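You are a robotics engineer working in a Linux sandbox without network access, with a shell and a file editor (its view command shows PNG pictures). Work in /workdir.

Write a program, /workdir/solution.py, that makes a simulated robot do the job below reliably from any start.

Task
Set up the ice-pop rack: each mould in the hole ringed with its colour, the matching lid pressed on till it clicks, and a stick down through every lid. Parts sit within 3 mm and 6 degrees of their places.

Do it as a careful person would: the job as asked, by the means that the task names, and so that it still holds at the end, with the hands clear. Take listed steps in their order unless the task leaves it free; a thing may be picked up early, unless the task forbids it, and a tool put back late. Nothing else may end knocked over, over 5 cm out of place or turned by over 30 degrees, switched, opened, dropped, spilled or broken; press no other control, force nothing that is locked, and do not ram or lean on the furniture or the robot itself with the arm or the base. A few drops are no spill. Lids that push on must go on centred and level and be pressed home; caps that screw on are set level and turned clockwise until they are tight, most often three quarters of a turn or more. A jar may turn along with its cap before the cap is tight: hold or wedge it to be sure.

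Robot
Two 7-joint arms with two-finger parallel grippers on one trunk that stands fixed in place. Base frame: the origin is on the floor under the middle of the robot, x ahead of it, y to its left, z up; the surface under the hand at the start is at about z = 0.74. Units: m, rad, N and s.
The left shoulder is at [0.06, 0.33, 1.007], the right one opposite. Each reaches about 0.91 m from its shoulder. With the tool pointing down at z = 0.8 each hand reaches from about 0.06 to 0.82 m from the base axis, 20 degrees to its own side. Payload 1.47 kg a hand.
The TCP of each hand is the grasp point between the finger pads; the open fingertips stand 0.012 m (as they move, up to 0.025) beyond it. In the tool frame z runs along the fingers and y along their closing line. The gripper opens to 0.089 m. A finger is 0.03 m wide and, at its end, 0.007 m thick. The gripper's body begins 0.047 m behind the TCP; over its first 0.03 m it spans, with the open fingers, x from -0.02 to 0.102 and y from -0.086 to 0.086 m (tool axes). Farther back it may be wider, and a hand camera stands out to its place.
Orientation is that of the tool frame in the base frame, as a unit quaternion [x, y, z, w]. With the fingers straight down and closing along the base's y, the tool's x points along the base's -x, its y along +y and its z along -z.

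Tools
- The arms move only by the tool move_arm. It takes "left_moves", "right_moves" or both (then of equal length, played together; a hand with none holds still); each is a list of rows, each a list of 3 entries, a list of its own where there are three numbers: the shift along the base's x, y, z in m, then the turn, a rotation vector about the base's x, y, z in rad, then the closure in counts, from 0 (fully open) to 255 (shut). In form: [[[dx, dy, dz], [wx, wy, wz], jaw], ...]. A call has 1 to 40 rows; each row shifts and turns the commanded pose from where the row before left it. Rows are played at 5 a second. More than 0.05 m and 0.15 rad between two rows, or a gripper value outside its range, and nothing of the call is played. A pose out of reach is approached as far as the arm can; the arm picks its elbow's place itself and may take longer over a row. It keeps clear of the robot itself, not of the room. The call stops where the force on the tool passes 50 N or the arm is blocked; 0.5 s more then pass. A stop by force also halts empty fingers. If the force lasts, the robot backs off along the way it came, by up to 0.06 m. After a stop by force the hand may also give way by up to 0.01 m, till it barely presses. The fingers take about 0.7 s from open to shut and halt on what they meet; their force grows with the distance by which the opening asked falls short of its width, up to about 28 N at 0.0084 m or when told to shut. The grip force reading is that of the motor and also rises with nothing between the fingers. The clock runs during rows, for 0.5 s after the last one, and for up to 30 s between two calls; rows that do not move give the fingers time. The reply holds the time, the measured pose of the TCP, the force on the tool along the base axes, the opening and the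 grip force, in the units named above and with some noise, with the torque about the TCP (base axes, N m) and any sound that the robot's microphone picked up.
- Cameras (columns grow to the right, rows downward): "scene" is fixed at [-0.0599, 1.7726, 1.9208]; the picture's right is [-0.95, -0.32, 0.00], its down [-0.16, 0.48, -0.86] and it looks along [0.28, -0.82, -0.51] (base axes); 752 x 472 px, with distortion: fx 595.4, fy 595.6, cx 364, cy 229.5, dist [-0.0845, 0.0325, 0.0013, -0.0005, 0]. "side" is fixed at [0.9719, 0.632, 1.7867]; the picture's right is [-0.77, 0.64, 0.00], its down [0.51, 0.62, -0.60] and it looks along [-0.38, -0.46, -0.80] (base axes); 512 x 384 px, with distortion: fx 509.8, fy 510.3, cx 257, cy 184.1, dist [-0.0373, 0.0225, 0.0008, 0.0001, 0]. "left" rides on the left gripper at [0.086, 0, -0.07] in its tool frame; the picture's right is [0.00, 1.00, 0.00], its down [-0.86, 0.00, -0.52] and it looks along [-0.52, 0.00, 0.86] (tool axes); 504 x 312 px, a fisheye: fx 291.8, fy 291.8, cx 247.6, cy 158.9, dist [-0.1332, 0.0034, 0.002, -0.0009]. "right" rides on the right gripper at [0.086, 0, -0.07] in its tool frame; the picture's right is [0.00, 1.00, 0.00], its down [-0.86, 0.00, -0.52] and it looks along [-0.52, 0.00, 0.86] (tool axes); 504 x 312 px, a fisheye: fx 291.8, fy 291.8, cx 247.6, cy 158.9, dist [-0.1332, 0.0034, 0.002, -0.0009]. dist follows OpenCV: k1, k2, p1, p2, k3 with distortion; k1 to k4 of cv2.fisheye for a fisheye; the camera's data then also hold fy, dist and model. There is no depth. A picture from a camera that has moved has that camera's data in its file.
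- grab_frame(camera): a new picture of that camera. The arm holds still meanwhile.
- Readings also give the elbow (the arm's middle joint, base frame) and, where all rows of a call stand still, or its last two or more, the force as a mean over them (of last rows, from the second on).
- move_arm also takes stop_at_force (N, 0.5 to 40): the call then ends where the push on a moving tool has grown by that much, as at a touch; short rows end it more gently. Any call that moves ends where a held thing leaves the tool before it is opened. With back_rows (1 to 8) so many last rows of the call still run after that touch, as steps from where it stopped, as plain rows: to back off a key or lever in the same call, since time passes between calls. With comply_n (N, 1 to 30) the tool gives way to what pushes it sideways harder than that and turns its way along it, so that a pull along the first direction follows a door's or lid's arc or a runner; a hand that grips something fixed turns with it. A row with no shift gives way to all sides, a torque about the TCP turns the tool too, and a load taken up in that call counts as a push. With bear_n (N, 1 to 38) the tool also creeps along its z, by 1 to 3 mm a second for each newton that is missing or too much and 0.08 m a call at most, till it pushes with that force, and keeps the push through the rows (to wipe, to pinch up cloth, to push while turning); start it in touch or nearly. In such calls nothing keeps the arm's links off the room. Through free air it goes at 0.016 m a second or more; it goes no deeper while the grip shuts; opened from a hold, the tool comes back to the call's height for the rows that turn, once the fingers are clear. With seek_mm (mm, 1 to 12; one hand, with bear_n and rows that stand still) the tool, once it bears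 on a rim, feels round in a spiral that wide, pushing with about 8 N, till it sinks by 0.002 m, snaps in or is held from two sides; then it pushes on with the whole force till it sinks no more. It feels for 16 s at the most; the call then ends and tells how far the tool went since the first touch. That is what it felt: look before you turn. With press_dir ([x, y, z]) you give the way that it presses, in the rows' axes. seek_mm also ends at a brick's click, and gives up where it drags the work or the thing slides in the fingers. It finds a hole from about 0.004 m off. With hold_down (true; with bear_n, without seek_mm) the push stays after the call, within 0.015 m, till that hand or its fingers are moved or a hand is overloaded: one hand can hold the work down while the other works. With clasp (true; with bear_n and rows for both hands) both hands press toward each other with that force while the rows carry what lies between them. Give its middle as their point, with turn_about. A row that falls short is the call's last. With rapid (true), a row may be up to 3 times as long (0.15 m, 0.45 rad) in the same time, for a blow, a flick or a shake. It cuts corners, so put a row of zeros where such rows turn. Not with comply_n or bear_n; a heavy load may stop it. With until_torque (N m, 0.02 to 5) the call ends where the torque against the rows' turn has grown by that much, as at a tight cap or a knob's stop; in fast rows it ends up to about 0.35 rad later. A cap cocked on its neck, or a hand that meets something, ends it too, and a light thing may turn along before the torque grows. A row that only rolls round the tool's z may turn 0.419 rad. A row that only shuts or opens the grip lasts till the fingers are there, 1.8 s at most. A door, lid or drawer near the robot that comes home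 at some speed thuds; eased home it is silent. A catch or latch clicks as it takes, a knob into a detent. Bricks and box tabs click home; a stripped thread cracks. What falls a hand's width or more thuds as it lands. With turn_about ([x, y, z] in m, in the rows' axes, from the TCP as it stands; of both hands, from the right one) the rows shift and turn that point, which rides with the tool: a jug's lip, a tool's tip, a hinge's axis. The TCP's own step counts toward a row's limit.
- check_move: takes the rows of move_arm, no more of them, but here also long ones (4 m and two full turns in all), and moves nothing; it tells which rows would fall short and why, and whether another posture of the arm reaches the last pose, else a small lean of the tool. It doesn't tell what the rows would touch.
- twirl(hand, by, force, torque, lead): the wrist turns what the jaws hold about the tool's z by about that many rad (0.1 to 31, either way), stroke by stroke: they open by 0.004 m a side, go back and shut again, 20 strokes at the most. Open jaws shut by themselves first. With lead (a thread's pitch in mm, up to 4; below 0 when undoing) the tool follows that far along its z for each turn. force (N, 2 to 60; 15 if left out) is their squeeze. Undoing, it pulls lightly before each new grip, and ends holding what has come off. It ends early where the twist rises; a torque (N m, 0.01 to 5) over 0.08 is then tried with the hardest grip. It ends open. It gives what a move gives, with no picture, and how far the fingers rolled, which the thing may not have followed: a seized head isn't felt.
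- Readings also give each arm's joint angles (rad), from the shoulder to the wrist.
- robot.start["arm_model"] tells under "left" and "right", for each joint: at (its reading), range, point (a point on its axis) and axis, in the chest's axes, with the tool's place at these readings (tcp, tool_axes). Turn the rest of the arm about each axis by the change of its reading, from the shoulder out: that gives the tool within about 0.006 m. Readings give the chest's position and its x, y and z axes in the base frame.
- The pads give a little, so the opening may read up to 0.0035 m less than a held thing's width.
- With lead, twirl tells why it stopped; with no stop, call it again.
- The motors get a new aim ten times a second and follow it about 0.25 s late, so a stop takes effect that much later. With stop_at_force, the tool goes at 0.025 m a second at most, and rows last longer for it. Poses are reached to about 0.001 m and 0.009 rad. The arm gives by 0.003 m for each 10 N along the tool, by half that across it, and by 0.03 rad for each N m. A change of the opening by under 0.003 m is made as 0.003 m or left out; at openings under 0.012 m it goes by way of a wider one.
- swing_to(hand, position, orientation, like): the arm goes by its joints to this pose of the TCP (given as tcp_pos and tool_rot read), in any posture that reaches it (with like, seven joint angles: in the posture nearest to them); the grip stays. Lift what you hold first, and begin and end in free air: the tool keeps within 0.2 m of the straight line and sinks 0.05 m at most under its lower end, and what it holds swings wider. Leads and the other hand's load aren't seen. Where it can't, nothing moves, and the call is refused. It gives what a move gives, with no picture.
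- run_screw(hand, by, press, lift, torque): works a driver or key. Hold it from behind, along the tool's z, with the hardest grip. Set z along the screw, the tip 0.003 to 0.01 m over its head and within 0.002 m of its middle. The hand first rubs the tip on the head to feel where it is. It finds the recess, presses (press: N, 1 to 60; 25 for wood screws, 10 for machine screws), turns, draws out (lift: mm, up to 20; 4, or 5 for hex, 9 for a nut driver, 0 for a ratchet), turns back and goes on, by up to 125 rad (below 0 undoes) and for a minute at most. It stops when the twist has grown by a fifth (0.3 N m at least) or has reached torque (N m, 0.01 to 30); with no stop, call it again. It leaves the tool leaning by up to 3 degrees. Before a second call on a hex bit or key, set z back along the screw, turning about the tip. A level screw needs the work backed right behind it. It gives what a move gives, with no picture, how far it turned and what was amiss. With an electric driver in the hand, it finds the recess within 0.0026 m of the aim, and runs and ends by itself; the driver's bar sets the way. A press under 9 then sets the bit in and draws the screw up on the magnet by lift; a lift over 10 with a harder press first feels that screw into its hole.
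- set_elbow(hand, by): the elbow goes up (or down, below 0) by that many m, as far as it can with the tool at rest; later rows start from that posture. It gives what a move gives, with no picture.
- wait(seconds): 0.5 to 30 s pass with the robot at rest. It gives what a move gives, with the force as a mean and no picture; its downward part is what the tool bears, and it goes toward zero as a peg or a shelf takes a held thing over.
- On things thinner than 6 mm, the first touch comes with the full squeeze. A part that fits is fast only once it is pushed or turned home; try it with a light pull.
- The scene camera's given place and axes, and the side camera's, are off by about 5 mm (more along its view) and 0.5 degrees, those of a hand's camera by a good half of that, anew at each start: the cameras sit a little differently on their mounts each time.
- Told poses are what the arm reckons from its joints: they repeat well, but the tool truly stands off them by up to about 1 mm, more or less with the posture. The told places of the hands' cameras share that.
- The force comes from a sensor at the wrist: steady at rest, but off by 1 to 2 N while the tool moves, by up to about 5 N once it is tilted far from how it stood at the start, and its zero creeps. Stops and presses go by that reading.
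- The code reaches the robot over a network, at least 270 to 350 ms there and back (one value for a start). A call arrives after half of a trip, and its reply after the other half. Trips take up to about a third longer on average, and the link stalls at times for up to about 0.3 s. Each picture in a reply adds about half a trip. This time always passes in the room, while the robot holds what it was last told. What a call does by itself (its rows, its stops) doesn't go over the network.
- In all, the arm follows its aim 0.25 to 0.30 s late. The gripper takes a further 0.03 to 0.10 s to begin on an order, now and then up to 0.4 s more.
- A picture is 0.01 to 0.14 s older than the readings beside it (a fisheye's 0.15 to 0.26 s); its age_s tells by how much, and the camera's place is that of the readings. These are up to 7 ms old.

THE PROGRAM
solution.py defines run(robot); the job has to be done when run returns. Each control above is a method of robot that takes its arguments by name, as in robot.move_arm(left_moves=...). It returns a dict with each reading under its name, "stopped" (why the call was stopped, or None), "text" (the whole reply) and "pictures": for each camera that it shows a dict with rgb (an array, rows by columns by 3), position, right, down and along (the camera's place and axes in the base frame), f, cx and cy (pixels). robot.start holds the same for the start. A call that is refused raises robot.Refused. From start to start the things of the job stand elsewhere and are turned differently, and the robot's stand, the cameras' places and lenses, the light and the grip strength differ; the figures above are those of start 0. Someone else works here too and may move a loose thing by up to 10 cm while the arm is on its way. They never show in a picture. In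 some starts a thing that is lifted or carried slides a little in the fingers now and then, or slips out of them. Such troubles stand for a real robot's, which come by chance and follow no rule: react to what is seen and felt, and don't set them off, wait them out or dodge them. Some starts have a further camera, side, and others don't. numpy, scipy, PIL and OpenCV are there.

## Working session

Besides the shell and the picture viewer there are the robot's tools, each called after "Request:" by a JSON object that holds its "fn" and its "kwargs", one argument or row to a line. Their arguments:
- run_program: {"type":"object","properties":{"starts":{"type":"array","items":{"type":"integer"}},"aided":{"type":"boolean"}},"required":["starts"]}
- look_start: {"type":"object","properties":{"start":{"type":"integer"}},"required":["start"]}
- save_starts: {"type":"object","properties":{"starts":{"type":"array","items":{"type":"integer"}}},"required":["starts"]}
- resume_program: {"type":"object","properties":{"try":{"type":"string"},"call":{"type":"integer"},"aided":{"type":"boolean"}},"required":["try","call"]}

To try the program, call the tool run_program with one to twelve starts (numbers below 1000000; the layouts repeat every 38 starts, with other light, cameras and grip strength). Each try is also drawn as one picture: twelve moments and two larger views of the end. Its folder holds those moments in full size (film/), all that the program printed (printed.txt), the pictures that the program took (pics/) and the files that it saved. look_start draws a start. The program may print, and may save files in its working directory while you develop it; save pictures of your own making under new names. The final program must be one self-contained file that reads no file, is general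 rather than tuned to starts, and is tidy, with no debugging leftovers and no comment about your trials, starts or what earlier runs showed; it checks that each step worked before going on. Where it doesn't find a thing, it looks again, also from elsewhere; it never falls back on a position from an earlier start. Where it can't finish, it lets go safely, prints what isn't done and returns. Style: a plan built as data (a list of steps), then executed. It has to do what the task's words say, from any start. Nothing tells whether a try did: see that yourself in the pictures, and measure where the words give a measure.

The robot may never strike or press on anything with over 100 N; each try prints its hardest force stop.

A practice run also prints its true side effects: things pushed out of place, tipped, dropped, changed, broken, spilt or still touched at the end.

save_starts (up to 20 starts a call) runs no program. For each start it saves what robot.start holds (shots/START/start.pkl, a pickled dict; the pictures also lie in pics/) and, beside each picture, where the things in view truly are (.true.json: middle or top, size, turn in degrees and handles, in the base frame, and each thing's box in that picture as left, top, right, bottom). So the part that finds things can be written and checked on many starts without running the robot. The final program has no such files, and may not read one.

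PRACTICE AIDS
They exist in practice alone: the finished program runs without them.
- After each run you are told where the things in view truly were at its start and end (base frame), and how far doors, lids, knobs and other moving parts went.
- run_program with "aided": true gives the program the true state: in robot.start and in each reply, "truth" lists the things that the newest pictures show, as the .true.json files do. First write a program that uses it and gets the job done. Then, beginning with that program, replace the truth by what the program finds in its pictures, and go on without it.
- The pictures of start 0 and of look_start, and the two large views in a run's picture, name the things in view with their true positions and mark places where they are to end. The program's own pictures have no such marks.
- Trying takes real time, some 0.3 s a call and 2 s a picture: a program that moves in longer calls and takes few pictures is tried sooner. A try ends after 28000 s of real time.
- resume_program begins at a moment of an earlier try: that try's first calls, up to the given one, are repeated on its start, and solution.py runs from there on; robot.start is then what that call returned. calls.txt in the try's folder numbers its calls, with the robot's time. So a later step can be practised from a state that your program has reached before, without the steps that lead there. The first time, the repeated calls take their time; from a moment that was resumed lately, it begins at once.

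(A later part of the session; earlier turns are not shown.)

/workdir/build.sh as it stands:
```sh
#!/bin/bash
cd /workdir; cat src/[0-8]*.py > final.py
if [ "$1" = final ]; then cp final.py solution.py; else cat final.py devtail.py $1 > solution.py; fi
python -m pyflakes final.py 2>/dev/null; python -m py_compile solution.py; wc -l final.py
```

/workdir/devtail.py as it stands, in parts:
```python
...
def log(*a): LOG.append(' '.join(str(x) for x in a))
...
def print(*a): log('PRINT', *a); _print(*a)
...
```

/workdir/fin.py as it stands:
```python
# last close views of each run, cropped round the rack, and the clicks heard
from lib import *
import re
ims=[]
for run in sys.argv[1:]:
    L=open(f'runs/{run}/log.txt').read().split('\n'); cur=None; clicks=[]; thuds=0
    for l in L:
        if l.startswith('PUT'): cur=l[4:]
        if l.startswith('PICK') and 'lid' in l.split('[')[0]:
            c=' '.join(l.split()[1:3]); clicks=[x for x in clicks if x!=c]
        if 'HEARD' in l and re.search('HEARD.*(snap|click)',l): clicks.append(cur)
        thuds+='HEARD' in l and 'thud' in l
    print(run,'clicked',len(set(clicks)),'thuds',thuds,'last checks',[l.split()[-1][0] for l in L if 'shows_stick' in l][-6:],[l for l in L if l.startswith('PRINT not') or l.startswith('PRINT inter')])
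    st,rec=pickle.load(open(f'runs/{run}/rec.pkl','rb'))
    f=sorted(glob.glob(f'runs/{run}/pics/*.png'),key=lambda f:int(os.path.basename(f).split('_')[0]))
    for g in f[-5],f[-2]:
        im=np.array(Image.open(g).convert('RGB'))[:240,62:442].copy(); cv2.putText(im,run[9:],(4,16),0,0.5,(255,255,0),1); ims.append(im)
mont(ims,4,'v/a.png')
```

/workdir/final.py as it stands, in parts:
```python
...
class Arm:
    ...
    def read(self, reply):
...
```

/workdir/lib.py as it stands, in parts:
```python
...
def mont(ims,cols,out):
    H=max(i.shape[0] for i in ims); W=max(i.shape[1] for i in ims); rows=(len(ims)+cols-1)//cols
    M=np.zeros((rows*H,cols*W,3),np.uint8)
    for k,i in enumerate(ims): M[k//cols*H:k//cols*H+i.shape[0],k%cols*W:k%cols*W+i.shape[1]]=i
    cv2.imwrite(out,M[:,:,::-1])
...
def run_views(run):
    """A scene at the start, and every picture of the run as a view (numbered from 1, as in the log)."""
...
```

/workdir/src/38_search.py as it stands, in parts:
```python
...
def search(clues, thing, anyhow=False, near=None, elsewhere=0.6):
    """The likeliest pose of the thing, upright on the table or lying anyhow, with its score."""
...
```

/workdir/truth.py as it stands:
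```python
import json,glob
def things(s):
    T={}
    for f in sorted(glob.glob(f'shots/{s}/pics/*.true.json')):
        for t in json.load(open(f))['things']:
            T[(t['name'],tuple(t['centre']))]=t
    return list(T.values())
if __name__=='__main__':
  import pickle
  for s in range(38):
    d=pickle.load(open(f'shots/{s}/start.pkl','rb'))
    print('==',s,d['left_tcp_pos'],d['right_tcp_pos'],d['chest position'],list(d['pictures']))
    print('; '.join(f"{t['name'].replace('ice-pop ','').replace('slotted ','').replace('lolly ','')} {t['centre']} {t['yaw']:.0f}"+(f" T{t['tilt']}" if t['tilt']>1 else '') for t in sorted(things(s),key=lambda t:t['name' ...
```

```bash
cd /workdir && ./build.sh
```

```text
2015 final.py
```

Request:
{"fn": "run_program", "kwargs": {
  "starts": [129,130,131,132,133,134,135,136,137,138,139,140]
}}

```text
start 129: the program ran to its end; ended at 931 s after 404 calls; force stops 0; side effects: none; picture: runs/036_start129/film.png
truly, at the start (base frame, m): ice-pop rack middle [0.623, -0.137, 0.77], turned -87.0 degrees; red ice-pop mould middle [0.606, -0.495, 0.777], turned 168.0 degrees; lolly stick middle [0.722, 0.173, 0.807], turned -90.0 degrees; yellow ice-pop mould middle [0.551, 0.128, 0.777], turned -132.0 degrees; lolly stick middle [0.722, 0.139, 0.807], turned -90.0 degrees; green ice-pop mould middle [0.622, -0.609, 0.777], turned 149.0 degrees; lolly stick middle [0.722, 0.105, 0.807], turned -90.0 degrees; purple ice-pop mould middle [0.769, 0.011, 0.777], turned 41.0 degrees; lolly stick middle [0.722, -0.363, 0.807], turned -90.0 degrees; white ice-pop mould middle [0.4, -0.512, 0.777], turned -47.0 degrees; lolly stick middle [0.722, -0.397, 0.807], turned -90.0 degrees; orange ice-pop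 mould middle [0.59, 0.305, 0.777], turned -143.0 degrees; lolly stick middle [0.722, -0.431, 0.807], turned -90.0 degrees; red slotted lid middle [0.635, 0.206, 0.749], turned -97.0 degrees; yellow slotted lid middle [0.778, -0.252, 0.749], turned 157.0 degrees; green slotted lid middle [0.767, -0.532, 0.749], turned -8.0 degrees
truly, at the end (base frame, m): ice-pop rack middle [0.623, -0.137, 0.77], turned -87.0 degrees; red ice-pop mould middle [0.665, -0.056, 0.787], turned -126.0 degrees; lolly stick middle [0.585, -0.059, 0.81], turned -87.0 degrees; yellow ice-pop mould middle [0.669, -0.136, 0.787], turned -120.0 degrees; lolly stick middle [0.59, -0.139, 0.81], turned -86.0 degrees; green ice-pop mould middle [0.672, -0.215, 0.787], turned -164.0 degrees; lolly stick middle [0.665, -0.056, 0.81], turned -88.0 degrees; purple ice-pop mould middle [0.585, -0.059, 0.787], turned 29.0 degrees; lolly stick middle [0.592, -0.22, 0.81], turned 93.0 degrees; white ice-pop mould middle [0.589, -0.14, 0.787], turned 23.0 degrees; lolly stick middle [0.669, -0.136, 0.81], turned 93.0 degrees; orange ice-pop mould middle [0.593, -0.22, 0.787], turned 173.0 degrees; lolly stick middle [0.673, -0.216, 0.81], turned 93.0 degrees; red slotted lid middle [0.665, -0.056, 0.825], turned -88.0 degrees; yellow slotted lid middle [0.669, -0.136, 0.825], turned 93.0 degrees; green slotted lid middle [0.672, -0.215, 0.825], turned 93.0 degrees

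start 130: the program ran to its end; ended at 1110 s after 464 calls; force stops 0; side effects: none; picture: runs/036_start130/film.png
truly, at the start (base frame, m): ice-pop rack middle [0.458, 0.045, 0.77], turned -3.0 degrees; red ice-pop mould middle [0.433, -0.189, 0.777], turned 79.0 degrees; lolly stick middle [0.672, 0.323, 0.807], turned -90.0 degrees; yellow ice-pop mould middle [0.474, 0.249, 0.777], turned -172.0 degrees; lolly stick middle [0.672, 0.289, 0.807], turned -90.0 degrees; green ice-pop mould middle [0.522, -0.409, 0.777], turned -85.0 degrees; lolly stick middle [0.672, 0.255, 0.807], turned -90.0 degrees; purple ice-pop mould middle [0.751, 0.213, 0.777], turned 114.0 degrees; lolly stick middle [0.672, -0.213, 0.807], turned -90.0 degrees; white ice-pop mould middle [0.447, -0.27, 0.777], turned -133.0 degrees; lolly stick middle [0.672, -0.247, 0.807], turned -90.0 degrees; orange ice-pop mould middle [0.712, 0.11, 0.777], turned -61.0 degrees; lolly stick middle [0.672, -0.281, 0.807], turned -90.0 degrees; red slotted lid middle [0.582, 0.192, 0.749], turned -153.0 degrees; yellow slotted lid middle [0.609, -0.115, 0.749], turned -48.0 degrees; green slotted lid middle [0.731, -0.311, 0.749], turned 86.0 degrees
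truly, at the end (base frame, m): ice-pop rack middle [0.458, 0.045, 0.77], turned -3.0 degrees; red ice-pop mould middle [0.381, 0.095, 0.787], turned 99.0 degrees; lolly stick middle [0.381, 0.095, 0.81], turned -4.0 degrees; yellow ice-pop mould middle [0.461, 0.09, 0.787], turned 169.0 degrees; lolly stick middle [0.461, 0.089, 0.81], turned -3.0 degrees; green ice-pop mould middle [0.541, 0.085, 0.787], turned -43.0 degrees; lolly stick middle [0.541, 0.085, 0.81], turned -3.0 degrees; purple ice-pop mould middle [0.377, 0.015, 0.787], turned 71.0 degrees; lolly stick middle [0.537, 0.006, 0.81], turned 178.0 degrees; white ice-pop mould middle [0.457, 0.01, 0.787], turned -89.0 degrees; lolly stick middle [0.457, 0.01, 0.81], turned 178.0 degrees; orange ice-pop mould middle [0.537, 0.005, 0.787], turned -91.0 degrees; lolly stick middle [0.377, 0.015, 0.81], turned 176.0 degrees; red slotted lid middle [0.381, 0.095, 0.825], turned 176.0 degrees; yellow slotted lid middle [0.461, 0.09, 0.825], turned -3.0 degrees; green slotted lid middle [0.541, 0.085, 0.825], turned 177.0 degrees
purple mould: the purple mould is not where it was; looking again
white lid: the white lid lies otherwise than it seemed; looking again

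start 131: the program ran to its end; ended at 2244 s after 763 calls; force stops 1, the hardest at 50 N; side effects: none; picture: runs/036_start131/film.png
truly, at the start (base frame, m): ice-pop rack middle [0.564, 0.005, 0.77], turned 166.0 degrees; red ice-pop mould middle [0.771, -0.247, 0.777], turned 84.0 degrees; lolly stick middle [0.722, 0.323, 0.807], turned -90.0 degrees; yellow ice-pop mould middle [0.439, 0.321, 0.777], turned 164.0 degrees; lolly stick middle [0.722, 0.289, 0.807], turned -90.0 degrees; green ice-pop mould middle [0.643, -0.425, 0.777], turned -9.0 degrees; lolly stick middle [0.722, 0.255, 0.807], turned -90.0 degrees; purple ice-pop mould middle [0.57, 0.497, 0.777], turned -9.0 degrees; lolly stick middle [0.722, -0.213, 0.807], turned -90.0 degrees; white ice-pop mould middle [0.608, -0.32, 0.777], turned -105.0 degrees; lolly stick middle [0.722, -0.247, 0.807], turned -90.0 degrees; orange ice-pop mould middle [0.782, 0.067, 0.777], turned 35.0 degrees; lolly stick middle [0.722, -0.281, 0.807], turned -90.0 degrees; red slotted lid middle [0.862, 0.335, 0.749], turned 170.0 degrees; yellow slotted lid middle [0.439, -0.251, 0.749], turned 178.0 degrees; green slotted lid middle [0.531, -0.176, 0.749], turned -99.0 degrees
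truly, at the end (base frame, m): ice-pop rack middle [0.564, 0.005, 0.77], turned 166.0 degrees; red ice-pop mould middle [0.631, -0.059, 0.787], turned 121.0 degrees; lolly stick middle [0.649, 0.018, 0.81], turned -15.0 degrees; yellow ice-pop mould middle [0.553, -0.04, 0.787], turned 145.0 degrees; lolly stick middle [0.495, 0.058, 0.81], turned -16.0 degrees; green ice-pop mould middle [0.476, -0.02, 0.787], turned 30.0 degrees; lolly stick middle [0.476, -0.02, 0.81], turned -14.0 degrees; purple ice-pop mould middle [0.65, 0.018, 0.787], turned -82.0 degrees; lolly stick middle [0.553, -0.039, 0.81], turned 166.0 degrees; white ice-pop mould middle [0.573, 0.038, 0.787], turned -65.0 degrees; lolly stick middle [0.573, 0.038, 0.81], turned 166.0 degrees; orange ice-pop mould middle [0.496, 0.058, 0.787], turned 1.0 degrees; lolly stick middle [0.722, -0.281, 0.807], turned -90.0 degrees; red slotted lid middle [0.791, 0.193, 0.749], turned -134.0 degrees; yellow slotted lid middle [0.553, -0.04, 0.825], turned 167.0 degrees; green slotted lid middle [0.476, -0.02, 0.825], turned -14.0 degrees
red lid: the red lid slipped out of the fingers; looking again
red lid: the fingers met something on their way to the red lid; looking again
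red lid: the fingers met something on their way to the red lid; looking again
red lid: the fingers met something on their way to the red lid; looking again
red lid: the fingers met something on their way to the red lid; looking again
red lid: the fingers met something on their way to the red lid; looking again
red lid: the fingers met something on their way to the red lid; looking again
red lid: the fingers did not close on the red lid; looking again
red lid: the fingers did not close on the red lid; looking again
in pick
    raise Setback(f"the fingers met something on their way to the {part}")
          ~~~~~~~^^^^^^^^^^^^^^^^^^^^^^^^^^^^^^^^^^^^^^^^^^^^^^^^^^^^^^^^^
  File "solution.py", line 2090, in _setback
    if SETBACKS[0] > MAX_SETBACKS: raise RuntimeError('dev: too many setbacks')
                                   ^^^^^^^^^^^^^^^^^^^^^^^^^^^^^^^^^^^^^^^^^^^^
RuntimeError: dev: too many setbacks

start 132: the program ran to its end; ended at 1044 s after 448 calls; force stops 0; side effects: none; picture: runs/036_start132/film.png
truly, at the start (base frame, m): ice-pop rack middle [0.538, -0.013, 0.77], turned 10.0 degrees; red ice-pop mould middle [0.722, -0.371, 0.777], turned 30.0 degrees; lolly stick middle [0.672, 0.273, 0.807], turned -90.0 degrees; yellow ice-pop mould middle [0.473, 0.19, 0.777], turned -144.0 degrees; lolly stick middle [0.672, 0.239, 0.807], turned -90.0 degrees; green ice-pop mould middle [0.543, -0.346, 0.777], turned 177.0 degrees; lolly stick middle [0.672, 0.205, 0.807], turned -90.0 degrees; purple ice-pop mould middle [0.588, 0.338, 0.777], turned -81.0 degrees; lolly stick middle [0.672, -0.263, 0.807], turned -90.0 degrees; white ice-pop mould middle [0.755, -0.204, 0.777], turned -86.0 degrees; lolly stick middle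 [0.672, -0.297, 0.807], turned -90.0 degrees; orange ice-pop mould middle [0.587, 0.203, 0.777], turned -30.0 degrees; lolly stick middle [0.672, -0.331, 0.807], turned -90.0 degrees; red slotted lid middle [0.781, 0.23, 0.749], turned -72.0 degrees; yellow slotted lid middle [0.385, -0.213, 0.749], turned -170.0 degrees; green slotted lid middle [0.485, -0.258, 0.749], turned -14.0 degrees
truly, at the end (base frame, m): ice-pop rack middle [0.538, -0.013, 0.77], turned 10.0 degrees; red ice-pop mould middle [0.452, 0.019, 0.787], turned 71.0 degrees; lolly stick middle [0.465, -0.06, 0.81], turned 10.0 degrees; yellow ice-pop mould middle [0.529, 0.033, 0.787], turned -162.0 degrees; lolly stick middle [0.451, 0.018, 0.81], turned 9.0 degrees; green ice-pop mould middle [0.608, 0.046, 0.787], turned -144.0 degrees; lolly stick middle [0.529, 0.033, 0.81], turned 10.0 degrees; purple ice-pop mould middle [0.465, -0.06, 0.787], turned -123.0 degrees; lolly stick middle [0.609, 0.046, 0.81], turned -168.0 degrees; white ice-pop mould middle [0.544, -0.046, 0.787], turned -77.0 degrees; lolly stick middle [0.622, -0.032, 0.81], turned -170.0 degrees; orange ice-pop mould middle [0.622, -0.032, 0.787], turned -24.0 degrees; lolly stick middle [0.544, -0.046, 0.81], turned 11.0 degrees; red slotted lid middle [0.452, 0.019, 0.825], turned -170.0 degrees; yellow slotted lid middle [0.529, 0.033, 0.825], turned -171.0 degrees; green slotted lid middle [0.608, 0.046, 0.825], turned 12.0 degrees
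orange lid: the orange lid is not where it was; looking again

start 133: the program ran to its end; ended at 995 s after 414 calls; force stops 0; side effects: none; picture: runs/036_start133/film.png
truly, at the start (base frame, m): ice-pop rack middle [0.616, -0.08, 0.77], turned -90.0 degrees; red ice-pop mould middle [0.446, -0.279, 0.777], turned 21.0 degrees; lolly stick middle [0.722, 0.223, 0.807], turned -90.0 degrees; yellow ice-pop mould middle [0.569, 0.193, 0.777], turned 20.0 degrees; lolly stick middle [0.722, 0.189, 0.807], turned -90.0 degrees; green ice-pop mould middle [0.439, -0.413, 0.777], turned -124.0 degrees; lolly stick middle [0.722, 0.155, 0.807], turned -90.0 degrees; purple ice-pop mould middle [0.726, 0.341, 0.777], turned -99.0 degrees; lolly stick middle [0.722, -0.313, 0.807], turned -90.0 degrees; white ice-pop mould middle [0.782, -0.197, 0.777], turned 45.0 degrees; lolly stick middle [0.722, -0.347, 0.807], turned -90.0 degrees; orange ice-pop mould middle [0.585, 0.367, 0.777], turned -56.0 degrees; lolly stick middle [0.722, -0.381, 0.807], turned -90.0 degrees; red slotted lid middle [0.786, 0.067, 0.749], turned 135.0 degrees; yellow slotted lid middle [0.641, -0.311, 0.749], turned 13.0 degrees; green slotted lid middle [0.471, -0.073, 0.749], turned -102.0 degrees
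truly, at the end (base frame, m): ice-pop rack middle [0.616, -0.08, 0.77], turned -90.0 degrees; red ice-pop mould middle [0.662, 0.0, 0.787], turned 55.0 degrees; lolly stick middle [0.581, 0.0, 0.81], turned -91.0 degrees; yellow ice-pop mould middle [0.662, -0.08, 0.787], turned -4.0 degrees; lolly stick middle [0.582, -0.08, 0.81], turned -91.0 degrees; green ice-pop mould middle [0.662, -0.161, 0.787], turned -88.0 degrees; lolly stick middle [0.662, 0.0, 0.81], turned -90.0 degrees; purple ice-pop mould middle [0.582, 0.0, 0.787], turned -137.0 degrees; lolly stick middle [0.581, -0.16, 0.81], turned -89.0 degrees; white ice-pop mould middle [0.582, -0.08, 0.787], turned 80.0 degrees; lolly stick middle [0.662, -0.081, 0.81], turned 90.0 degrees; orange ice-pop mould middle [0.582, -0.16, 0.787], turned -108.0 degrees; lolly stick middle [0.662, -0.161, 0.81], turned 90.0 degrees; red slotted lid middle [0.662, 0.0, 0.825], turned 90.0 degrees; yellow slotted lid middle [0.662, -0.08, 0.825], turned 90.0 degrees; green slotted lid middle [0.662, -0.161, 0.825], turned -90.0 degrees

start 134: the program ran to its end; ended at 1073 s after 453 calls; force stops 0; side effects: none; picture: runs/036_start134/film.png
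truly, at the start (base frame, m): ice-pop rack middle [0.566, -0.03, 0.77], turned -90.0 degrees; red ice-pop mould middle [0.417, -0.215, 0.777], turned 4.0 degrees; lolly stick middle [0.672, 0.273, 0.807], turned -90.0 degrees; yellow ice-pop mould middle [0.558, 0.164, 0.777], turned 150.0 degrees; lolly stick middle [0.672, 0.239, 0.807], turned -90.0 degrees; green ice-pop mould middle [0.637, -0.446, 0.777], turned 31.0 degrees; lolly stick middle [0.672, 0.205, 0.807], turned -90.0 degrees; purple ice-pop mould middle [0.638, 0.375, 0.777], turned -63.0 degrees; lolly stick middle [0.672, -0.263, 0.807], turned -90.0 degrees; white ice-pop mould middle [0.745, -0.293, 0.777], turned -114.0 degrees; lolly stick middle [0.672, -0.297, 0.807], turned -90.0 degrees; orange ice-pop mould middle [0.697, 0.064, 0.777], turned 171.0 degrees; lolly stick middle [0.672, -0.331, 0.807], turned -90.0 degrees; red slotted lid middle [0.329, 0.14, 0.749], turned 180.0 degrees; yellow slotted lid middle [0.527, -0.454, 0.749], turned -45.0 degrees; green slotted lid middle [0.293, -0.271, 0.749], turned -82.0 degrees
truly, at the end (base frame, m): ice-pop rack middle [0.566, -0.03, 0.77], turned -90.0 degrees; red ice-pop mould middle [0.612, 0.05, 0.787], turned 26.0 degrees; lolly stick middle [0.533, -0.11, 0.81], turned -90.0 degrees; yellow ice-pop mould middle [0.612, -0.03, 0.787], turned 116.0 degrees; lolly stick middle [0.612, -0.03, 0.81], turned -91.0 degrees; green ice-pop mould middle [0.612, -0.109, 0.787], turned 61.0 degrees; lolly stick middle [0.531, -0.03, 0.81], turned 90.0 degrees; purple ice-pop mould middle [0.532, 0.049, 0.787], turned -104.0 degrees; lolly stick middle [0.612, -0.109, 0.81], turned -90.0 degrees; white ice-pop mould middle [0.531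, -0.03, 0.787], turned -68.0 degrees; lolly stick middle [0.613, 0.051, 0.81], turned -90.0 degrees; orange ice-pop mould middle [0.532, -0.11, 0.787], turned 147.0 degrees; lolly stick middle [0.532, 0.05, 0.81], turned 90.0 degrees; red slotted lid middle [0.612, 0.05, 0.825], turned 90.0 degrees; yellow slotted lid middle [0.612, -0.03, 0.825], turned -89.0 degrees; green slotted lid middle [0.612, -0.109, 0.825], turned -90.0 degrees
yellow stick: the wood stick slipped out of the fingers; looking again

start 135: the program ran to its end; ended at 978 s after 408 calls; force stops 0; side effects: none; picture: runs/036_start135/film.png
truly, at the start (base frame, m): ice-pop rack middle [0.589, 0.073, 0.77], turned -4.0 degrees; red ice-pop mould middle [0.762, -0.265, 0.777], turned -109.0 degrees; lolly stick middle [0.672, 0.373, 0.807], turned -90.0 degrees; yellow ice-pop mould middle [0.563, 0.256, 0.777], turned -92.0 degrees; lolly stick middle [0.672, 0.339, 0.807], turned -90.0 degrees; green ice-pop mould middle [0.721, -0.136, 0.777], turned -14.0 degrees; lolly stick middle [0.672, 0.305, 0.807], turned -90.0 degrees; purple ice-pop mould middle [0.418, 0.418, 0.777], turned 14.0 degrees; lolly stick middle [0.672, -0.163, 0.807], turned -90.0 degrees; white ice-pop mould middle [0.349, -0.255, 0.777], turned 126.0 degrees; lolly stick middle [0.672, -0.197, 0.807], turned -90.0 degrees; orange ice-pop mould middle [0.691, 0.218, 0.777], turned 125.0 degrees; lolly stick middle [0.672, -0.231, 0.807], turned -90.0 degrees; red slotted lid middle [0.74, 0.44, 0.749], turned 173.0 degrees; yellow slotted lid middle [0.472, -0.218, 0.749], turned -16.0 degrees; green slotted lid middle [0.476, -0.079, 0.749], turned -160.0 degrees
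truly, at the end (base frame, m): ice-pop rack middle [0.589, 0.073, 0.77], turned -4.0 degrees; red ice-pop mould middle [0.511, 0.124, 0.787], turned -70.0 degrees; lolly stick middle [0.673, 0.113, 0.81], turned 178.0 degrees; yellow ice-pop mould middle [0.592, 0.118, 0.787], turned -99.0 degrees; lolly stick middle [0.667, 0.033, 0.81], turned 174.0 degrees; green ice-pop mould middle [0.673, 0.113, 0.787], turned 2.0 degrees; lolly stick middle [0.592, 0.118, 0.81], turned -3.0 degrees; purple ice-pop mould middle [0.506, 0.044, 0.787], turned -40.0 degrees; lolly stick middle [0.512, 0.124, 0.81], turned 177.0 degrees; white ice-pop mould middle [0.587, 0.038, 0.787], turned 155.0 degrees; lolly stick middle [0.587, 0.038, 0.81], turned 176.0 degrees; orange ice-pop mould middle [0.667, 0.033, 0.787], turned 109.0 degrees; lolly stick middle [0.506, 0.044, 0.81], turned 178.0 degrees; red slotted lid middle [0.511, 0.124, 0.825], turned 178.0 degrees; yellow slotted lid middle [0.592, 0.118, 0.825], turned -4.0 degrees; green slotted lid middle [0.673, 0.113, 0.825], turned -2.0 degrees

start 136: the program ran to its end; ended at 993 s after 414 calls; force stops 0; side effects: none; picture: runs/036_start136/film.png
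truly, at the start (base frame, m): ice-pop rack middle [0.616, -0.08, 0.77], turned -90.0 degrees; red ice-pop mould middle [0.767, -0.408, 0.777], turned 81.0 degrees; lolly stick middle [0.722, 0.223, 0.807], turned -90.0 degrees; yellow ice-pop mould middle [0.732, 0.322, 0.777], turned 18.0 degrees; lolly stick middle [0.722, 0.189, 0.807], turned -90.0 degrees; green ice-pop mould middle [0.746, -0.504, 0.777], turned -4.0 degrees; lolly stick middle [0.722, 0.155, 0.807], turned -90.0 degrees; purple ice-pop mould middle [0.483, 0.265, 0.777], turned 162.0 degrees; lolly stick middle [0.722, -0.313, 0.807], turned -90.0 degrees; white ice-pop mould middle [0.599, -0.545, 0.777], turned -105.0 degrees; lolly stick middle [0.722, -0.347, 0.807], turned -90.0 degrees; orange ice-pop mould middle [0.444, 0.127, 0.777], turned 134.0 degrees; lolly stick middle [0.722, -0.381, 0.807], turned -90.0 degrees; red slotted lid middle [0.626, 0.123, 0.749], turned 58.0 degrees; yellow slotted lid middle [0.423, -0.375, 0.749], turned -126.0 degrees; green slotted lid middle [0.445, -0.112, 0.749], turned 45.0 degrees
truly, at the end (base frame, m): ice-pop rack middle [0.616, -0.08, 0.77], turned -90.0 degrees; red ice-pop mould middle [0.662, -0.001, 0.787], turned 137.0 degrees; lolly stick middle [0.583, 0.001, 0.81], turned -90.0 degrees; yellow ice-pop mould middle [0.662, -0.081, 0.787], turned -12.0 degrees; lolly stick middle [0.582, -0.079, 0.81], turned -89.0 degrees; green ice-pop mould middle [0.661, -0.161, 0.787], turned 27.0 degrees; lolly stick middle [0.662, 0.0, 0.81], turned -88.0 degrees; purple ice-pop mould middle [0.583, 0.001, 0.787], turned 123.0 degrees; lolly stick middle [0.581, -0.161, 0.81], turned -89.0 degrees; white ice-pop mould middle [0.582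, -0.079, 0.787], turned -31.0 degrees; lolly stick middle [0.663, -0.081, 0.81], turned 91.0 degrees; orange ice-pop mould middle [0.581, -0.161, 0.787], turned 116.0 degrees; lolly stick middle [0.662, -0.161, 0.81], turned 91.0 degrees; red slotted lid middle [0.662, -0.001, 0.825], turned 92.0 degrees; yellow slotted lid middle [0.662, -0.081, 0.825], turned -88.0 degrees; green slotted lid middle [0.661, -0.161, 0.825], turned 92.0 degrees

start 137: the program ran to its end; ended at 916 s after 409 calls; force stops 0; side effects: none; picture: runs/036_start137/film.png
truly, at the start (base frame, m): ice-pop rack middle [0.502, -0.087, 0.77], turned -170.0 degrees; red ice-pop mould middle [0.729, -0.083, 0.777], turned -169.0 degrees; lolly stick middle [0.722, 0.223, 0.807], turned -90.0 degrees; yellow ice-pop mould middle [0.783, 0.116, 0.777], turned 175.0 degrees; lolly stick middle [0.722, 0.189, 0.807], turned -90.0 degrees; green ice-pop mould middle [0.562, -0.276, 0.777], turned -172.0 degrees; lolly stick middle [0.722, 0.155, 0.807], turned -90.0 degrees; purple ice-pop mould middle [0.578, 0.098, 0.777], turned 116.0 degrees; lolly stick middle [0.722, -0.313, 0.807], turned -90.0 degrees; white ice-pop mould middle [0.603, -0.43, 0.777], turned -42.0 degrees; lolly stick middle [0.722, -0.347, 0.807], turned -90.0 degrees; orange ice-pop mould middle [0.746, 0.023, 0.777], turned 171.0 degrees; lolly stick middle [0.722, -0.381, 0.807], turned -90.0 degrees; red slotted lid middle [0.41, 0.227, 0.749], turned -104.0 degrees; yellow slotted lid middle [0.765, -0.488, 0.749], turned 154.0 degrees; green slotted lid middle [0.435, -0.376, 0.749], turned -60.0 degrees
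truly, at the end (base frame, m): ice-pop rack middle [0.502, -0.087, 0.77], turned -170.0 degrees; red ice-pop mould middle [0.59, -0.117, 0.787], turned -154.0 degrees; lolly stick middle [0.574, -0.039, 0.81], turned 10.0 degrees; yellow ice-pop mould middle [0.511, -0.132, 0.787], turned 161.0 degrees; lolly stick middle [0.496, -0.053, 0.81], turned 11.0 degrees; green ice-pop mould middle [0.432, -0.146, 0.787], turned -151.0 degrees; lolly stick middle [0.418, -0.068, 0.81], turned 14.0 degrees; purple ice-pop mould middle [0.574, -0.039, 0.787], turned 101.0 degrees; lolly stick middle [0.59, -0.117, 0.81], turned -169.0 degrees; white ice-pop mould middle [0.496, -0.053, 0.787], turned 32.0 degrees; lolly stick middle [0.51, -0.132, 0.81], turned 9.0 degrees; orange ice-pop mould middle [0.418, -0.068, 0.787], turned 142.0 degrees; lolly stick middle [0.432, -0.147, 0.81], turned 10.0 degrees; red slotted lid middle [0.59, -0.117, 0.825], turned -169.0 degrees; yellow slotted lid middle [0.511, -0.132, 0.825], turned -170.0 degrees; green slotted lid middle [0.432, -0.146, 0.825], turned 10.0 degrees

start 138: the program ran to its end; ended at 1035 s after 442 calls; force stops 0; side effects: none; picture: runs/036_start138/film.png
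truly, at the start (base frame, m): ice-pop rack middle [0.58, -0.145, 0.77], turned 178.0 degrees; red ice-pop mould middle [0.624, -0.471, 0.777], turned -122.0 degrees; lolly stick middle [0.722, 0.173, 0.807], turned -90.0 degrees; yellow ice-pop mould middle [0.601, 0.183, 0.777], turned -21.0 degrees; lolly stick middle [0.722, 0.139, 0.807], turned -90.0 degrees; green ice-pop mould middle [0.377, -0.441, 0.777], turned -124.0 degrees; lolly stick middle [0.722, 0.105, 0.807], turned -90.0 degrees; purple ice-pop mould middle [0.545, 0.082, 0.777], turned -76.0 degrees; lolly stick middle [0.722, -0.363, 0.807], turned -90.0 degrees; white ice-pop mould middle [0.798, -0.466, 0.777], turned -123.0 degrees; lolly stick middle [0.722, -0.397, 0.807], turned -90.0 degrees; orange ice-pop mould middle [0.797, 0.285, 0.777], turned -9.0 degrees; lolly stick middle [0.722, -0.431, 0.807], turned -90.0 degrees; red slotted lid middle [0.77, -0.1, 0.749], turned -148.0 degrees; yellow slotted lid middle [0.565, -0.301, 0.749], turned 42.0 degrees; green slotted lid middle [0.767, -0.28, 0.749], turned -29.0 degrees
truly, at the end (base frame, m): ice-pop rack middle [0.58, -0.145, 0.77], turned 178.0 degrees; red ice-pop mould middle [0.658, -0.194, 0.787], turned -101.0 degrees; lolly stick middle [0.497, -0.188, 0.81], turned -2.0 degrees; yellow ice-pop mould middle [0.578, -0.191, 0.787], turned -51.0 degrees; lolly stick middle [0.501, -0.108, 0.81], turned -2.0 degrees; green ice-pop mould middle [0.497, -0.188, 0.787], turned -89.0 degrees; lolly stick middle [0.581, -0.112, 0.81], turned -4.0 degrees; purple ice-pop mould middle [0.661, -0.114, 0.787], turned -69.0 degrees; lolly stick middle [0.66, -0.114, 0.81], turned -2.0 degrees; white ice-pop mould middle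 [0.581, -0.112, 0.787], turned -53.0 degrees; orange ice-pop mould middle [0.502, -0.108, 0.787], turned -51.0 degrees; lolly stick middle [0.578, -0.191, 0.81], turned -2.0 degrees; red slotted lid middle [0.658, -0.194, 0.825], turned 178.0 degrees; yellow slotted lid middle [0.578, -0.191, 0.825], turned 179.0 degrees; green slotted lid middle [0.497, -0.188, 0.825], turned -3.0 degrees; purple slotted lid middle [0.661, -0.114, 0.825], turned 179.0 degrees
white mould: the white mould is not where it was; looking again

start 139: the program ran to its end; ended at 973 s after 421 calls; force stops 0; side effects: none; picture: runs/036_start139/film.png
truly, at the start (base frame, m): ice-pop rack middle [0.411, 0.085, 0.77], turned 112.0 degrees; red ice-pop mould middle [0.629, -0.174, 0.777], turned 11.0 degrees; lolly stick middle [0.672, 0.273, 0.807], turned -90.0 degrees; yellow ice-pop mould middle [0.689, 0.368, 0.777], turned -164.0 degrees; lolly stick middle [0.672, 0.239, 0.807], turned -90.0 degrees; green ice-pop mould middle [0.762, -0.102, 0.777], turned 99.0 degrees; lolly stick middle [0.672, 0.205, 0.807], turned -90.0 degrees; purple ice-pop mould middle [0.588, 0.113, 0.777], turned 81.0 degrees; lolly stick middle [0.672, -0.263, 0.807], turned -90.0 degrees; white ice-pop mould middle [0.76, -0.199, 0.777], turned -44.0 degrees; lolly stick middle [0.672, -0.297, 0.807], turned -90.0 degrees; orange ice-pop mould middle [0.463, 0.316, 0.777], turned 97.0 degrees; lolly stick middle [0.672, -0.331, 0.807], turned -90.0 degrees; red slotted lid middle [0.607, 0.416, 0.749], turned 150.0 degrees; yellow slotted lid middle [0.425, -0.122, 0.749], turned -51.0 degrees; green slotted lid middle [0.616, -0.407, 0.749], turned 101.0 degrees
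truly, at the end (base frame, m): ice-pop rack middle [0.411, 0.085, 0.77], turned 112.0 degrees; red ice-pop mould middle [0.399, -0.006, 0.787], turned 95.0 degrees; lolly stick middle [0.399, -0.006, 0.81], turned -64.0 degrees; yellow ice-pop mould middle [0.369, 0.068, 0.787], turned 144.0 degrees; lolly stick middle [0.37, 0.068, 0.81], turned -65.0 degrees; green ice-pop mould middle [0.339, 0.142, 0.787], turned 150.0 degrees; lolly stick middle [0.339, 0.142, 0.81], turned -68.0 degrees; purple ice-pop mould middle [0.474, 0.025, 0.787], turned 78.0 degrees; lolly stick middle [0.412, 0.172, 0.81], turned -60.0 degrees; white ice-pop mould middle [0.443, 0.099, 0.787], turned -27.0 degrees; lolly stick middle [0.443, 0.099, 0.81], turned -67.0 degrees; orange ice-pop mould middle [0.412, 0.172, 0.787], turned 80.0 degrees; lolly stick middle [0.474, 0.025, 0.81], turned -67.0 degrees; red slotted lid middle [0.399, -0.006, 0.825], turned 116.0 degrees; yellow slotted lid middle [0.369, 0.068, 0.825], turned -65.0 degrees; green slotted lid middle [0.339, 0.142, 0.825], turned -67.0 degrees

start 140: the program ran to its end; ended at 1006 s after 416 calls; force stops 0; side effects: none; picture: runs/036_start140/film.png
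truly, at the start (base frame, m): ice-pop rack middle [0.409, -0.043, 0.77], turned 25.0 degrees; red ice-pop mould middle [0.595, -0.467, 0.777], turned -17.0 degrees; lolly stick middle [0.672, 0.273, 0.807], turned -90.0 degrees; yellow ice-pop mould middle [0.787, 0.34, 0.777], turned -162.0 degrees; lolly stick middle [0.672, 0.239, 0.807], turned -90.0 degrees; green ice-pop mould middle [0.727, -0.238, 0.777], turned -113.0 degrees; lolly stick middle [0.672, 0.205, 0.807], turned -90.0 degrees; purple ice-pop mould middle [0.613, 0.004, 0.777], turned 100.0 degrees; lolly stick middle [0.672, -0.263, 0.807], turned -90.0 degrees; white ice-pop mould middle [0.369, -0.231, 0.777], turned 101.0 degrees; lolly stick middle [0.672, -0.297, 0.807], turned -90.0 degrees; orange ice-pop mould middle [0.589, 0.254, 0.777], turned 2.0 degrees; lolly stick middle [0.672, -0.331, 0.807], turned -90.0 degrees; red slotted lid middle [0.625, 0.103, 0.749], turned -118.0 degrees; yellow slotted lid middle [0.518, -0.236, 0.749], turned -157.0 degrees; green slotted lid middle [0.369, -0.402, 0.749], turned 24.0 degrees
truly, at the end (base frame, m): ice-pop rack middle [0.409, -0.043, 0.77], turned 25.0 degrees; red ice-pop mould middle [0.317, -0.035, 0.787], turned 62.0 degrees; lolly stick middle [0.351, -0.108, 0.81], turned 26.0 degrees; yellow ice-pop mould middle [0.389, -0.001, 0.787], turned -172.0 degrees; lolly stick middle [0.423, -0.074, 0.81], turned 27.0 degrees; green ice-pop mould middle [0.462, 0.034, 0.787], turned -86.0 degrees; lolly stick middle [0.495, -0.039, 0.81], turned 26.0 degrees; purple ice-pop mould middle [0.351, -0.108, 0.787], turned 115.0 degrees; lolly stick middle [0.462, 0.034, 0.81], turned -155.0 degrees; white ice-pop mould middle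 [0.423, -0.074, 0.787], turned 151.0 degrees; lolly stick middle [0.389, -0.001, 0.81], turned -154.0 degrees; orange ice-pop mould middle [0.495, -0.039, 0.787], turned -22.0 degrees; lolly stick middle [0.317, -0.035, 0.81], turned -153.0 degrees; red slotted lid middle [0.317, -0.035, 0.825], turned -153.0 degrees; yellow slotted lid middle [0.389, -0.001, 0.825], turned -153.0 degrees; green slotted lid middle [0.462, 0.034, 0.825], turned 25.0 degrees
```

```bash
cd /workdir; python fin.py 036_start129 036_start130 036_start132 036_start133 036_start134 036_start135 036_start136 036_start137 036_start138 036_start139 036_start140 | cut -c1-100; grep -nE "^(PICK|PUT|SETDOWN|!!|HUNT|DRAG)|polish|hardest at 50 N'\]$" runs/036_start131/log.txt | grep -v "  #" | awk '/red lid/||/SETBACK/' | cut -c1-170
```

```text
036_start129 clicked 6 thuds 0 last checks ['T', 'T', 'T', 'T', 'T', 'T'] []
036_start130 clicked 6 thuds 0 last checks ['T', 'T', 'T', 'T', 'T', 'T'] []
036_start132 clicked 6 thuds 0 last checks ['T', 'T', 'T', 'T', 'T', 'T'] []
036_start133 clicked 6 thuds 0 last checks ['T', 'T', 'T', 'T', 'T', 'T'] []
036_start134 clicked 6 thuds 0 last checks ['T', 'T', 'T', 'T', 'T', 'T'] []
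036_start135 clicked 6 thuds 0 last checks ['T', 'T', 'T', 'T', 'T', 'T'] []
036_start136 clicked 6 thuds 0 last checks ['T', 'T', 'T', 'T', 'T', 'T'] []
036_start137 clicked 6 thuds 0 last checks ['T', 'T', 'T', 'T', 'T', 'T'] []
036_start138 clicked 6 thuds 0 last checks ['T', 'T', 'T', 'T', 'T', 'T'] []
036_start139 clicked 6 thuds 0 last checks ['T', 'T', 'T', 'T', 'T', 'T'] []
036_start140 clicked 6 thuds 0 last checks ['T', 'T', 'T', 'T', 'T', 'T'] []
279:PICK red lid [861.8 335.4 749.4] yaw -9.2 lean 0.2 by left lean -27>-27 w 0.0535 cost 2.0 to red
291:PUT red lid
293:!! SETBACK the red lid slipped out of the fingers
320:HUNT red lid
329:    polish red lid 0.69 [775.8 224.3 755.1] yaw 47.9 lean 12.8 
337:PICK red lid [775.8 224.3 755.1] yaw 47.9 lean 12.8 by left lean -19>-9 w 0.0535 cost 138.7 to table @0
346:!! SETBACK the fingers met something on their way to the red lid
382:PICK red lid [775.8 224.6 755.7] yaw 50.2 lean 12.8 by left lean -19>-9 w 0.0535 cost 134.8 to table @0
392:!! SETBACK the fingers met something on their way to the red lid
472:PICK red lid [775.2 224.5 756. ] yaw 48.7 lean 12.9 by left lean -19>-9 w 0.0535 cost 72.7 to table @0
481:!! SETBACK the fingers met something on their way to the red lid
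555:PICK red lid [775.5 224.8 755.7] yaw 48.5 lean 12.9 by left lean -19>-9 w 0.0535 cost 141.4 to table @0
565:!! SETBACK the fingers met something on their way to the red lid
639:PICK red lid [775.2 224.4 756. ] yaw 48.3 lean 13.0 by left lean -19>-9 w 0.0535 cost 141.0 to table @0
648:!! SETBACK the fingers met something on their way to the red lid
723:PICK red lid [775.3 224.5 756. ] yaw 49.1 lean 13.0 by left lean -19>-9 w 0.0535 cost 147.7 to table @0
732:!! SETBACK the fingers met something on their way to the red lid
1092:PICK red lid [774.9 208.5 755.7] yaw 45.1 lean 13.0 by left lean -29>-18 w 0.0535 cost 5.1 to red
1103:!! SETBACK the fingers did not close on the red lid
1132:PICK red lid [774.5 189.3 755.2] yaw 36.6 lean 13.0 by left lean -35>-27 w 0.0535 cost 5.9 to red
1143:!! SETBACK the fingers did not close on the red lid
1173:PICK red lid [785.6 193.1 753.1] yaw 66.2 lean 13.1 by left lean -39>-27 w 0.0535 cost 5.4 to red
1183:!! SETBACK the fingers met something on their way to the red lid
```

View /workdir/v/a.png

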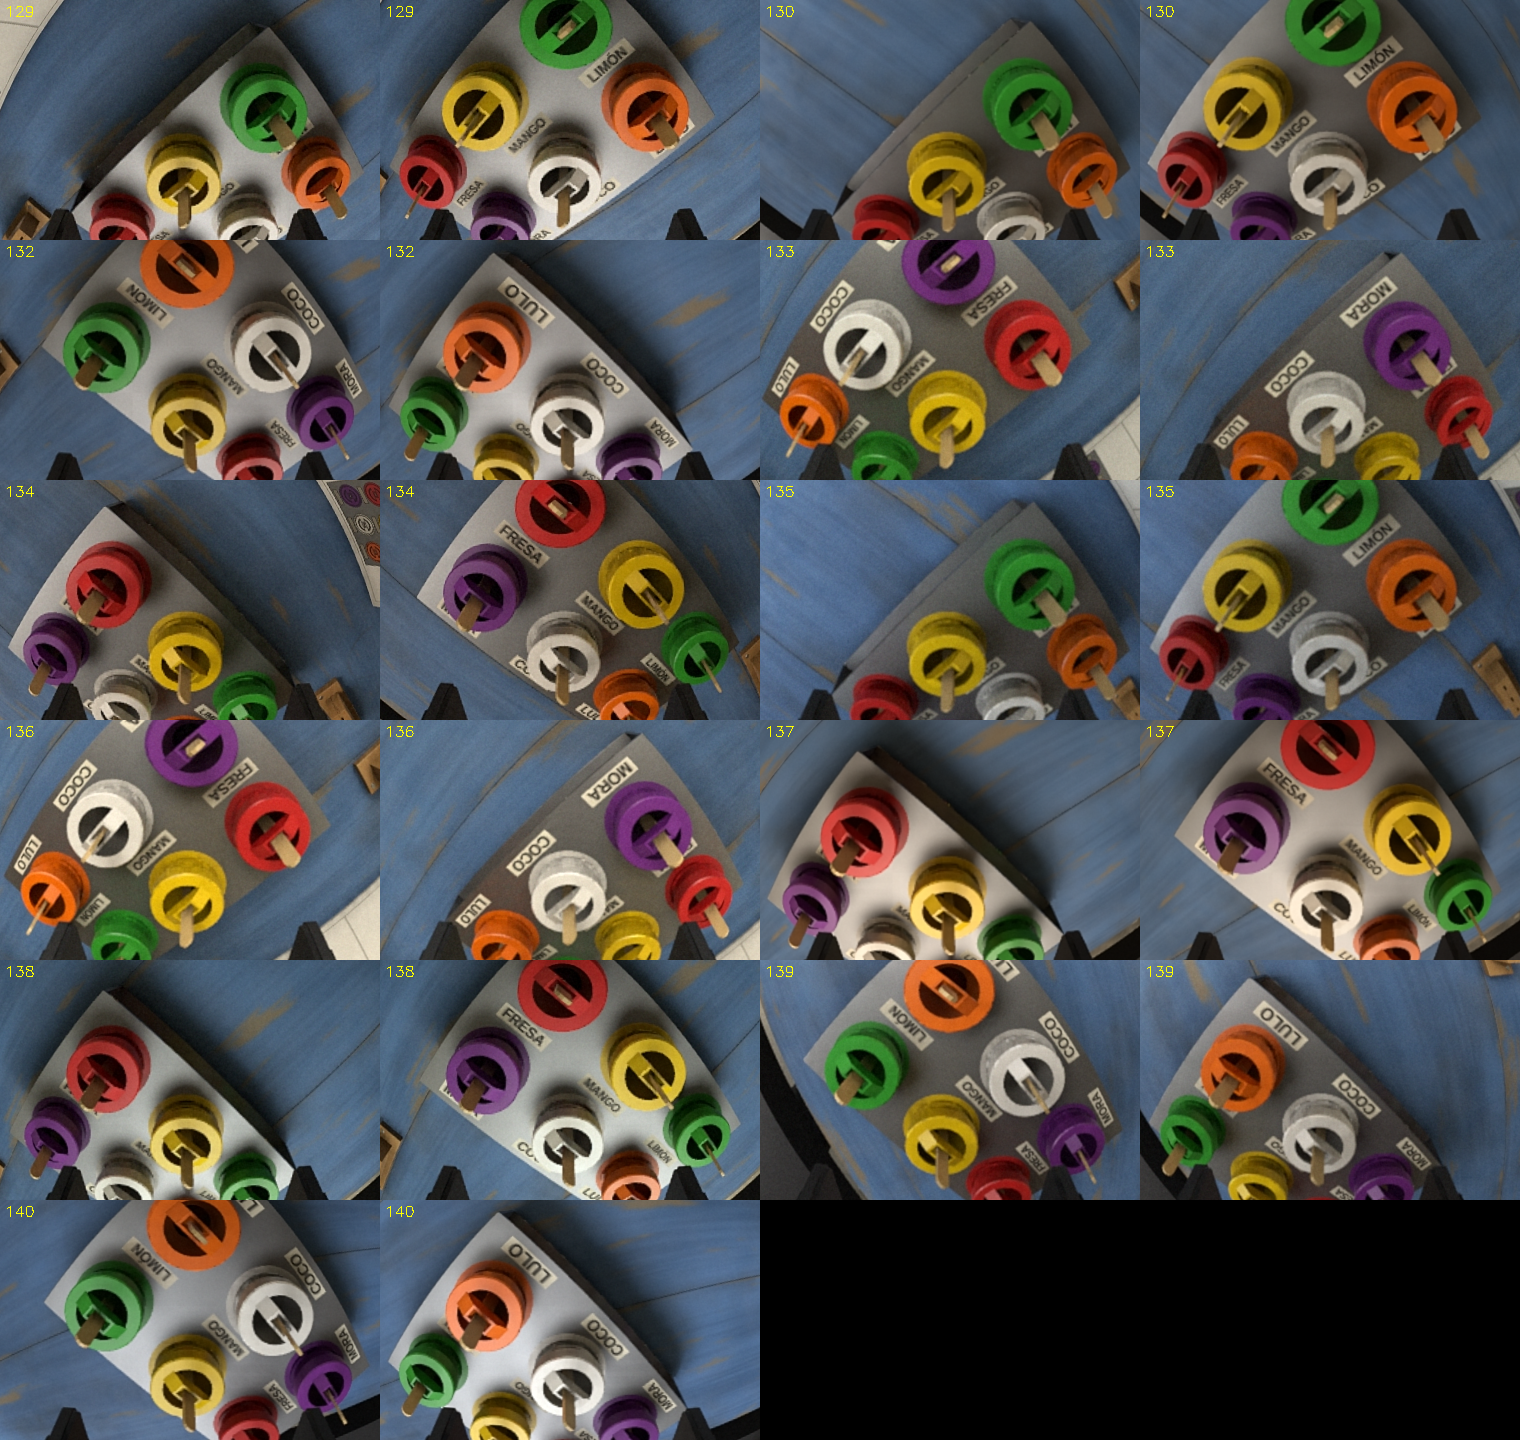

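```bash
cd /workdir && sed -n '321,346p;1092,1103p;1132,1143p' runs/036_start131/log.txt | sed "s/STOP stopped in row.*asked.*/STOPF/; s/\['stops so.*//" | cut -c1-140; grep -n "passed its limit" runs/036_start131/log.txt | cut -c1-120; cat > t37.py <<'EOF'
from lib import *
import re
run='036_start131'
sc,first,views=run_views(run)
L=open(f'runs/{run}/log.txt').read().split('\n')
pics=[int(re.search(r'pic(\d+)',l).group(1)) for l in L[320:346]+L[1092:1103] if ' look ' in l]; print(pics)
mont([views[k].rgb for k in pics[:3]+pics[4:7]],3,'v/a.png')
EOF
python t37.py
```

```text
  #206 t515.6 move r n18  p[ 379.5 -519.4 1050.4] F[0.1, 0.0, 0.2] w88.7 q7 -96 el1.30   
  #207 t520.3 move l n19  p[728.7 141.1 924.7] F[-0.2, 0.1, -0.1] w88.7 q7 -97 el1.12   
  #208 look left pic55
  #209 t526.0 move l n22  p[738.  177.9 925.5] F[-0.3, -0.2, 0.0] w88.7 q7 6 el1.13   
  #210 look left pic56
  #211 t531.8 move l n22  p[744.1 213.7 925.4] F[-0.3, -0.2, -0.1] w88.7 q7 109 el1.13   
  #212 look left pic57
    search red lid 0.69 [776.  224.3 755. ] yaw 47.2 lean 13.1 
    polish red lid 0.69 [775.8 224.3 755.1] yaw 47.9 lean 12.8 
    refine green lid 0.81 (e 0.83) [475.7 -20.1 825.1] yaw 165.7 lean 1.1 moved [ 0.5  0.2 -0.1] 
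    refine yellow lid 0.79 (e 0.81) [553.1 -40.4 825. ] yaw 166.2 lean 0.3 moved [ 0.3 -0.4 -0.3] 
    refine red mould 0.59 (e 0.61) [634.2 -59.  787. ] yaw -104.0 lean 2.4 moved [ 3.7  0.5 -0.9] 
    refine orange mould 0.56 (e 0.60) [497.8  54.3 787.1] yaw -149.4 lean 1.9 moved [ 2.8 -3.1 -0.8] 
    refine white mould 0.56 (e 0.65) [572.6  37.3 786.5] yaw -29.3 lean 2.3 moved [-0.  -0.4 -1.4] 
    refine purple mould 0.57 (e 0.59) [649.9  17.  786.2] yaw -74.3 lean 2.4 moved [-0.2 -1.  -1.9] 
SURVEYED missing [] seated 8 cpu 112
PICK red lid [775.8 224.3 755.1] yaw 47.9 lean 12.8 by left lean -19>-9 w 0.0535 cost 138.7 to table @0
  #213 t553.9 move l n25  p[774.7 229.4 925.6] F[-0.3, -0.4, -0.2] w67.9 q7 -23 el1.14   
  #214 t558.3 move l n17 {'stop_at_force': 6.0} p[772.7 229.  845.6] F[-0.2, -0.5, -0.3] w67.9 q7 -25 el1.12   
  #215 look left pic58
    refine red lid 0.69 (e 0.81) [775.6 224.2 755.4] yaw 47.1 lean 12.8 moved [-0.3 -0.1  0.4] 
  #216 t561.7 move l n10 {'stop_at_force': 6.0} p[772.7 230.1 800.8] F[-0.3, -0.5, -0.2] w67.9 q7 -25 el1.10   
  #217 look left pic59
    refine red lid 0.72 (e 0.81) [775.2 224.3 755.7] yaw 47.3 lean 12.9 moved [-0.3  0.   0.3] 
  #218 t563.9 move l n6 {'stop_at_force': 4.0} p[772.8 229.3 791.7] F[1.7, -1.7, -0.5] w67.9 q7 -26 el1.10 STOPF
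!! SETBACK the fingers met something on their way to the red lid
PICK red lid [774.9 208.5 755.7] yaw 45.1 lean 13.0 by left lean -29>-18 w 0.0535 cost 5.1 to red
  #700 t2083.0 move r n18  p[ 380.6 -520.6 1050.2] F[0.4, 0.4, 0.3] w88.7 q7 -87 el1.30   
  #701 t2090.3 move l n31  p[774.5 215.2 925.6] F[0.3, -0.5, -0.8] w67.6 q7 -64 el1.16   
  #702 t2092.2 move l n5  p[773.4 215.9 847.5] F[0.1, -0.5, -0.8] w67.6 q7 -69 el1.15   
  #703 look left pic224
    refine red lid 0.49 (e 0.54) [777.5 207.6 755.7] yaw 39.8 lean 13.0 moved [ 2.6 -0.9 -0. ] 
  #704 t2094.4 move l n4  p[776.4 214.9 803.3] F[0.3, -0.4, -1.0] w67.6 q7 -74 el1.11   
  #705 look left pic225
    refine red lid 0.40 (e 0.50) [777.9 207.  755.6] yaw 39.0 lean 13.0 moved [ 0.3 -0.6 -0.1] 
  #706 t2097.2 move l n7 {'stop_at_force': 4.0} p[777.  214.2 772.8] F[0.3, -0.4, -0.8] w67.6 q7 -76 el1.10   
  #707 t2099.5 move l n3  p[778.1 213.8 778.8] F[-0.4, -0.3, 6.1] w0.0 q7 -76 el1.10   
!! SETBACK the fingers did not close on the red lid
PICK red lid [774.5 189.3 755.2] yaw 36.6 lean 13.0 by left lean -35>-27 w 0.0535 cost 5.9 to red
  #728 t2154.8 move r n15  p[ 379.5 -520.4 1050.2] F[0.2, 0.2, -0.2] w88.7 q7 99 el1.29   
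  #729 t2161.9 move l n30  p[774.5 195.9 924.4] F[0.1, -0.8, -0.8] w67.9 q7 -69 el1.17   
  #730 t2163.8 move l n5  p[774.3 195.2 849.2] F[-0.2, -0.7, -0.8] w67.9 q7 -76 el1.15   
  #731 look left pic234
    refine red lid 0.60 (e 0.65) [777.  188.  754.6] yaw 61.3 lean 13.1 moved [ 2.5 -1.3 -0.7] 
  #732 t2166.4 move l n6  p[775.6 193.4 803.3] F[0.1, -0.5, -0.8] w67.9 q7 -56 el1.14   
  #733 look left pic235
    refine red lid 0.51 (e 0.58) [777.8 188.6 753.8] yaw 62.2 lean 13.0 moved [ 0.8  0.6 -0.7] 
  #734 t2169.1 move l n7 {'stop_at_force': 4.0} p[776.5 193.4 772.5] F[-0.1, -0.8, -1.0] w67.9 q7 -57 el1.13   
  #735 t2170.7 move l n3  p[778.1 191.3 781.9] F[-0.2, -0.4, -0.5] w0.0 q7 -57 el1.13 STOP stopped in row 1 (left hand): the force on the to
!! SETBACK the fingers did not close on the red lid
1142:  #735 t2170.7 move l n3  p[778.1 191.3 781.9] F[-0.2, -0.4, -0.5] w0.0 q7 -57 el1.13 STOP stopped in row 1 (left h
[55, 56, 57, 58, 59, 224, 225]
```

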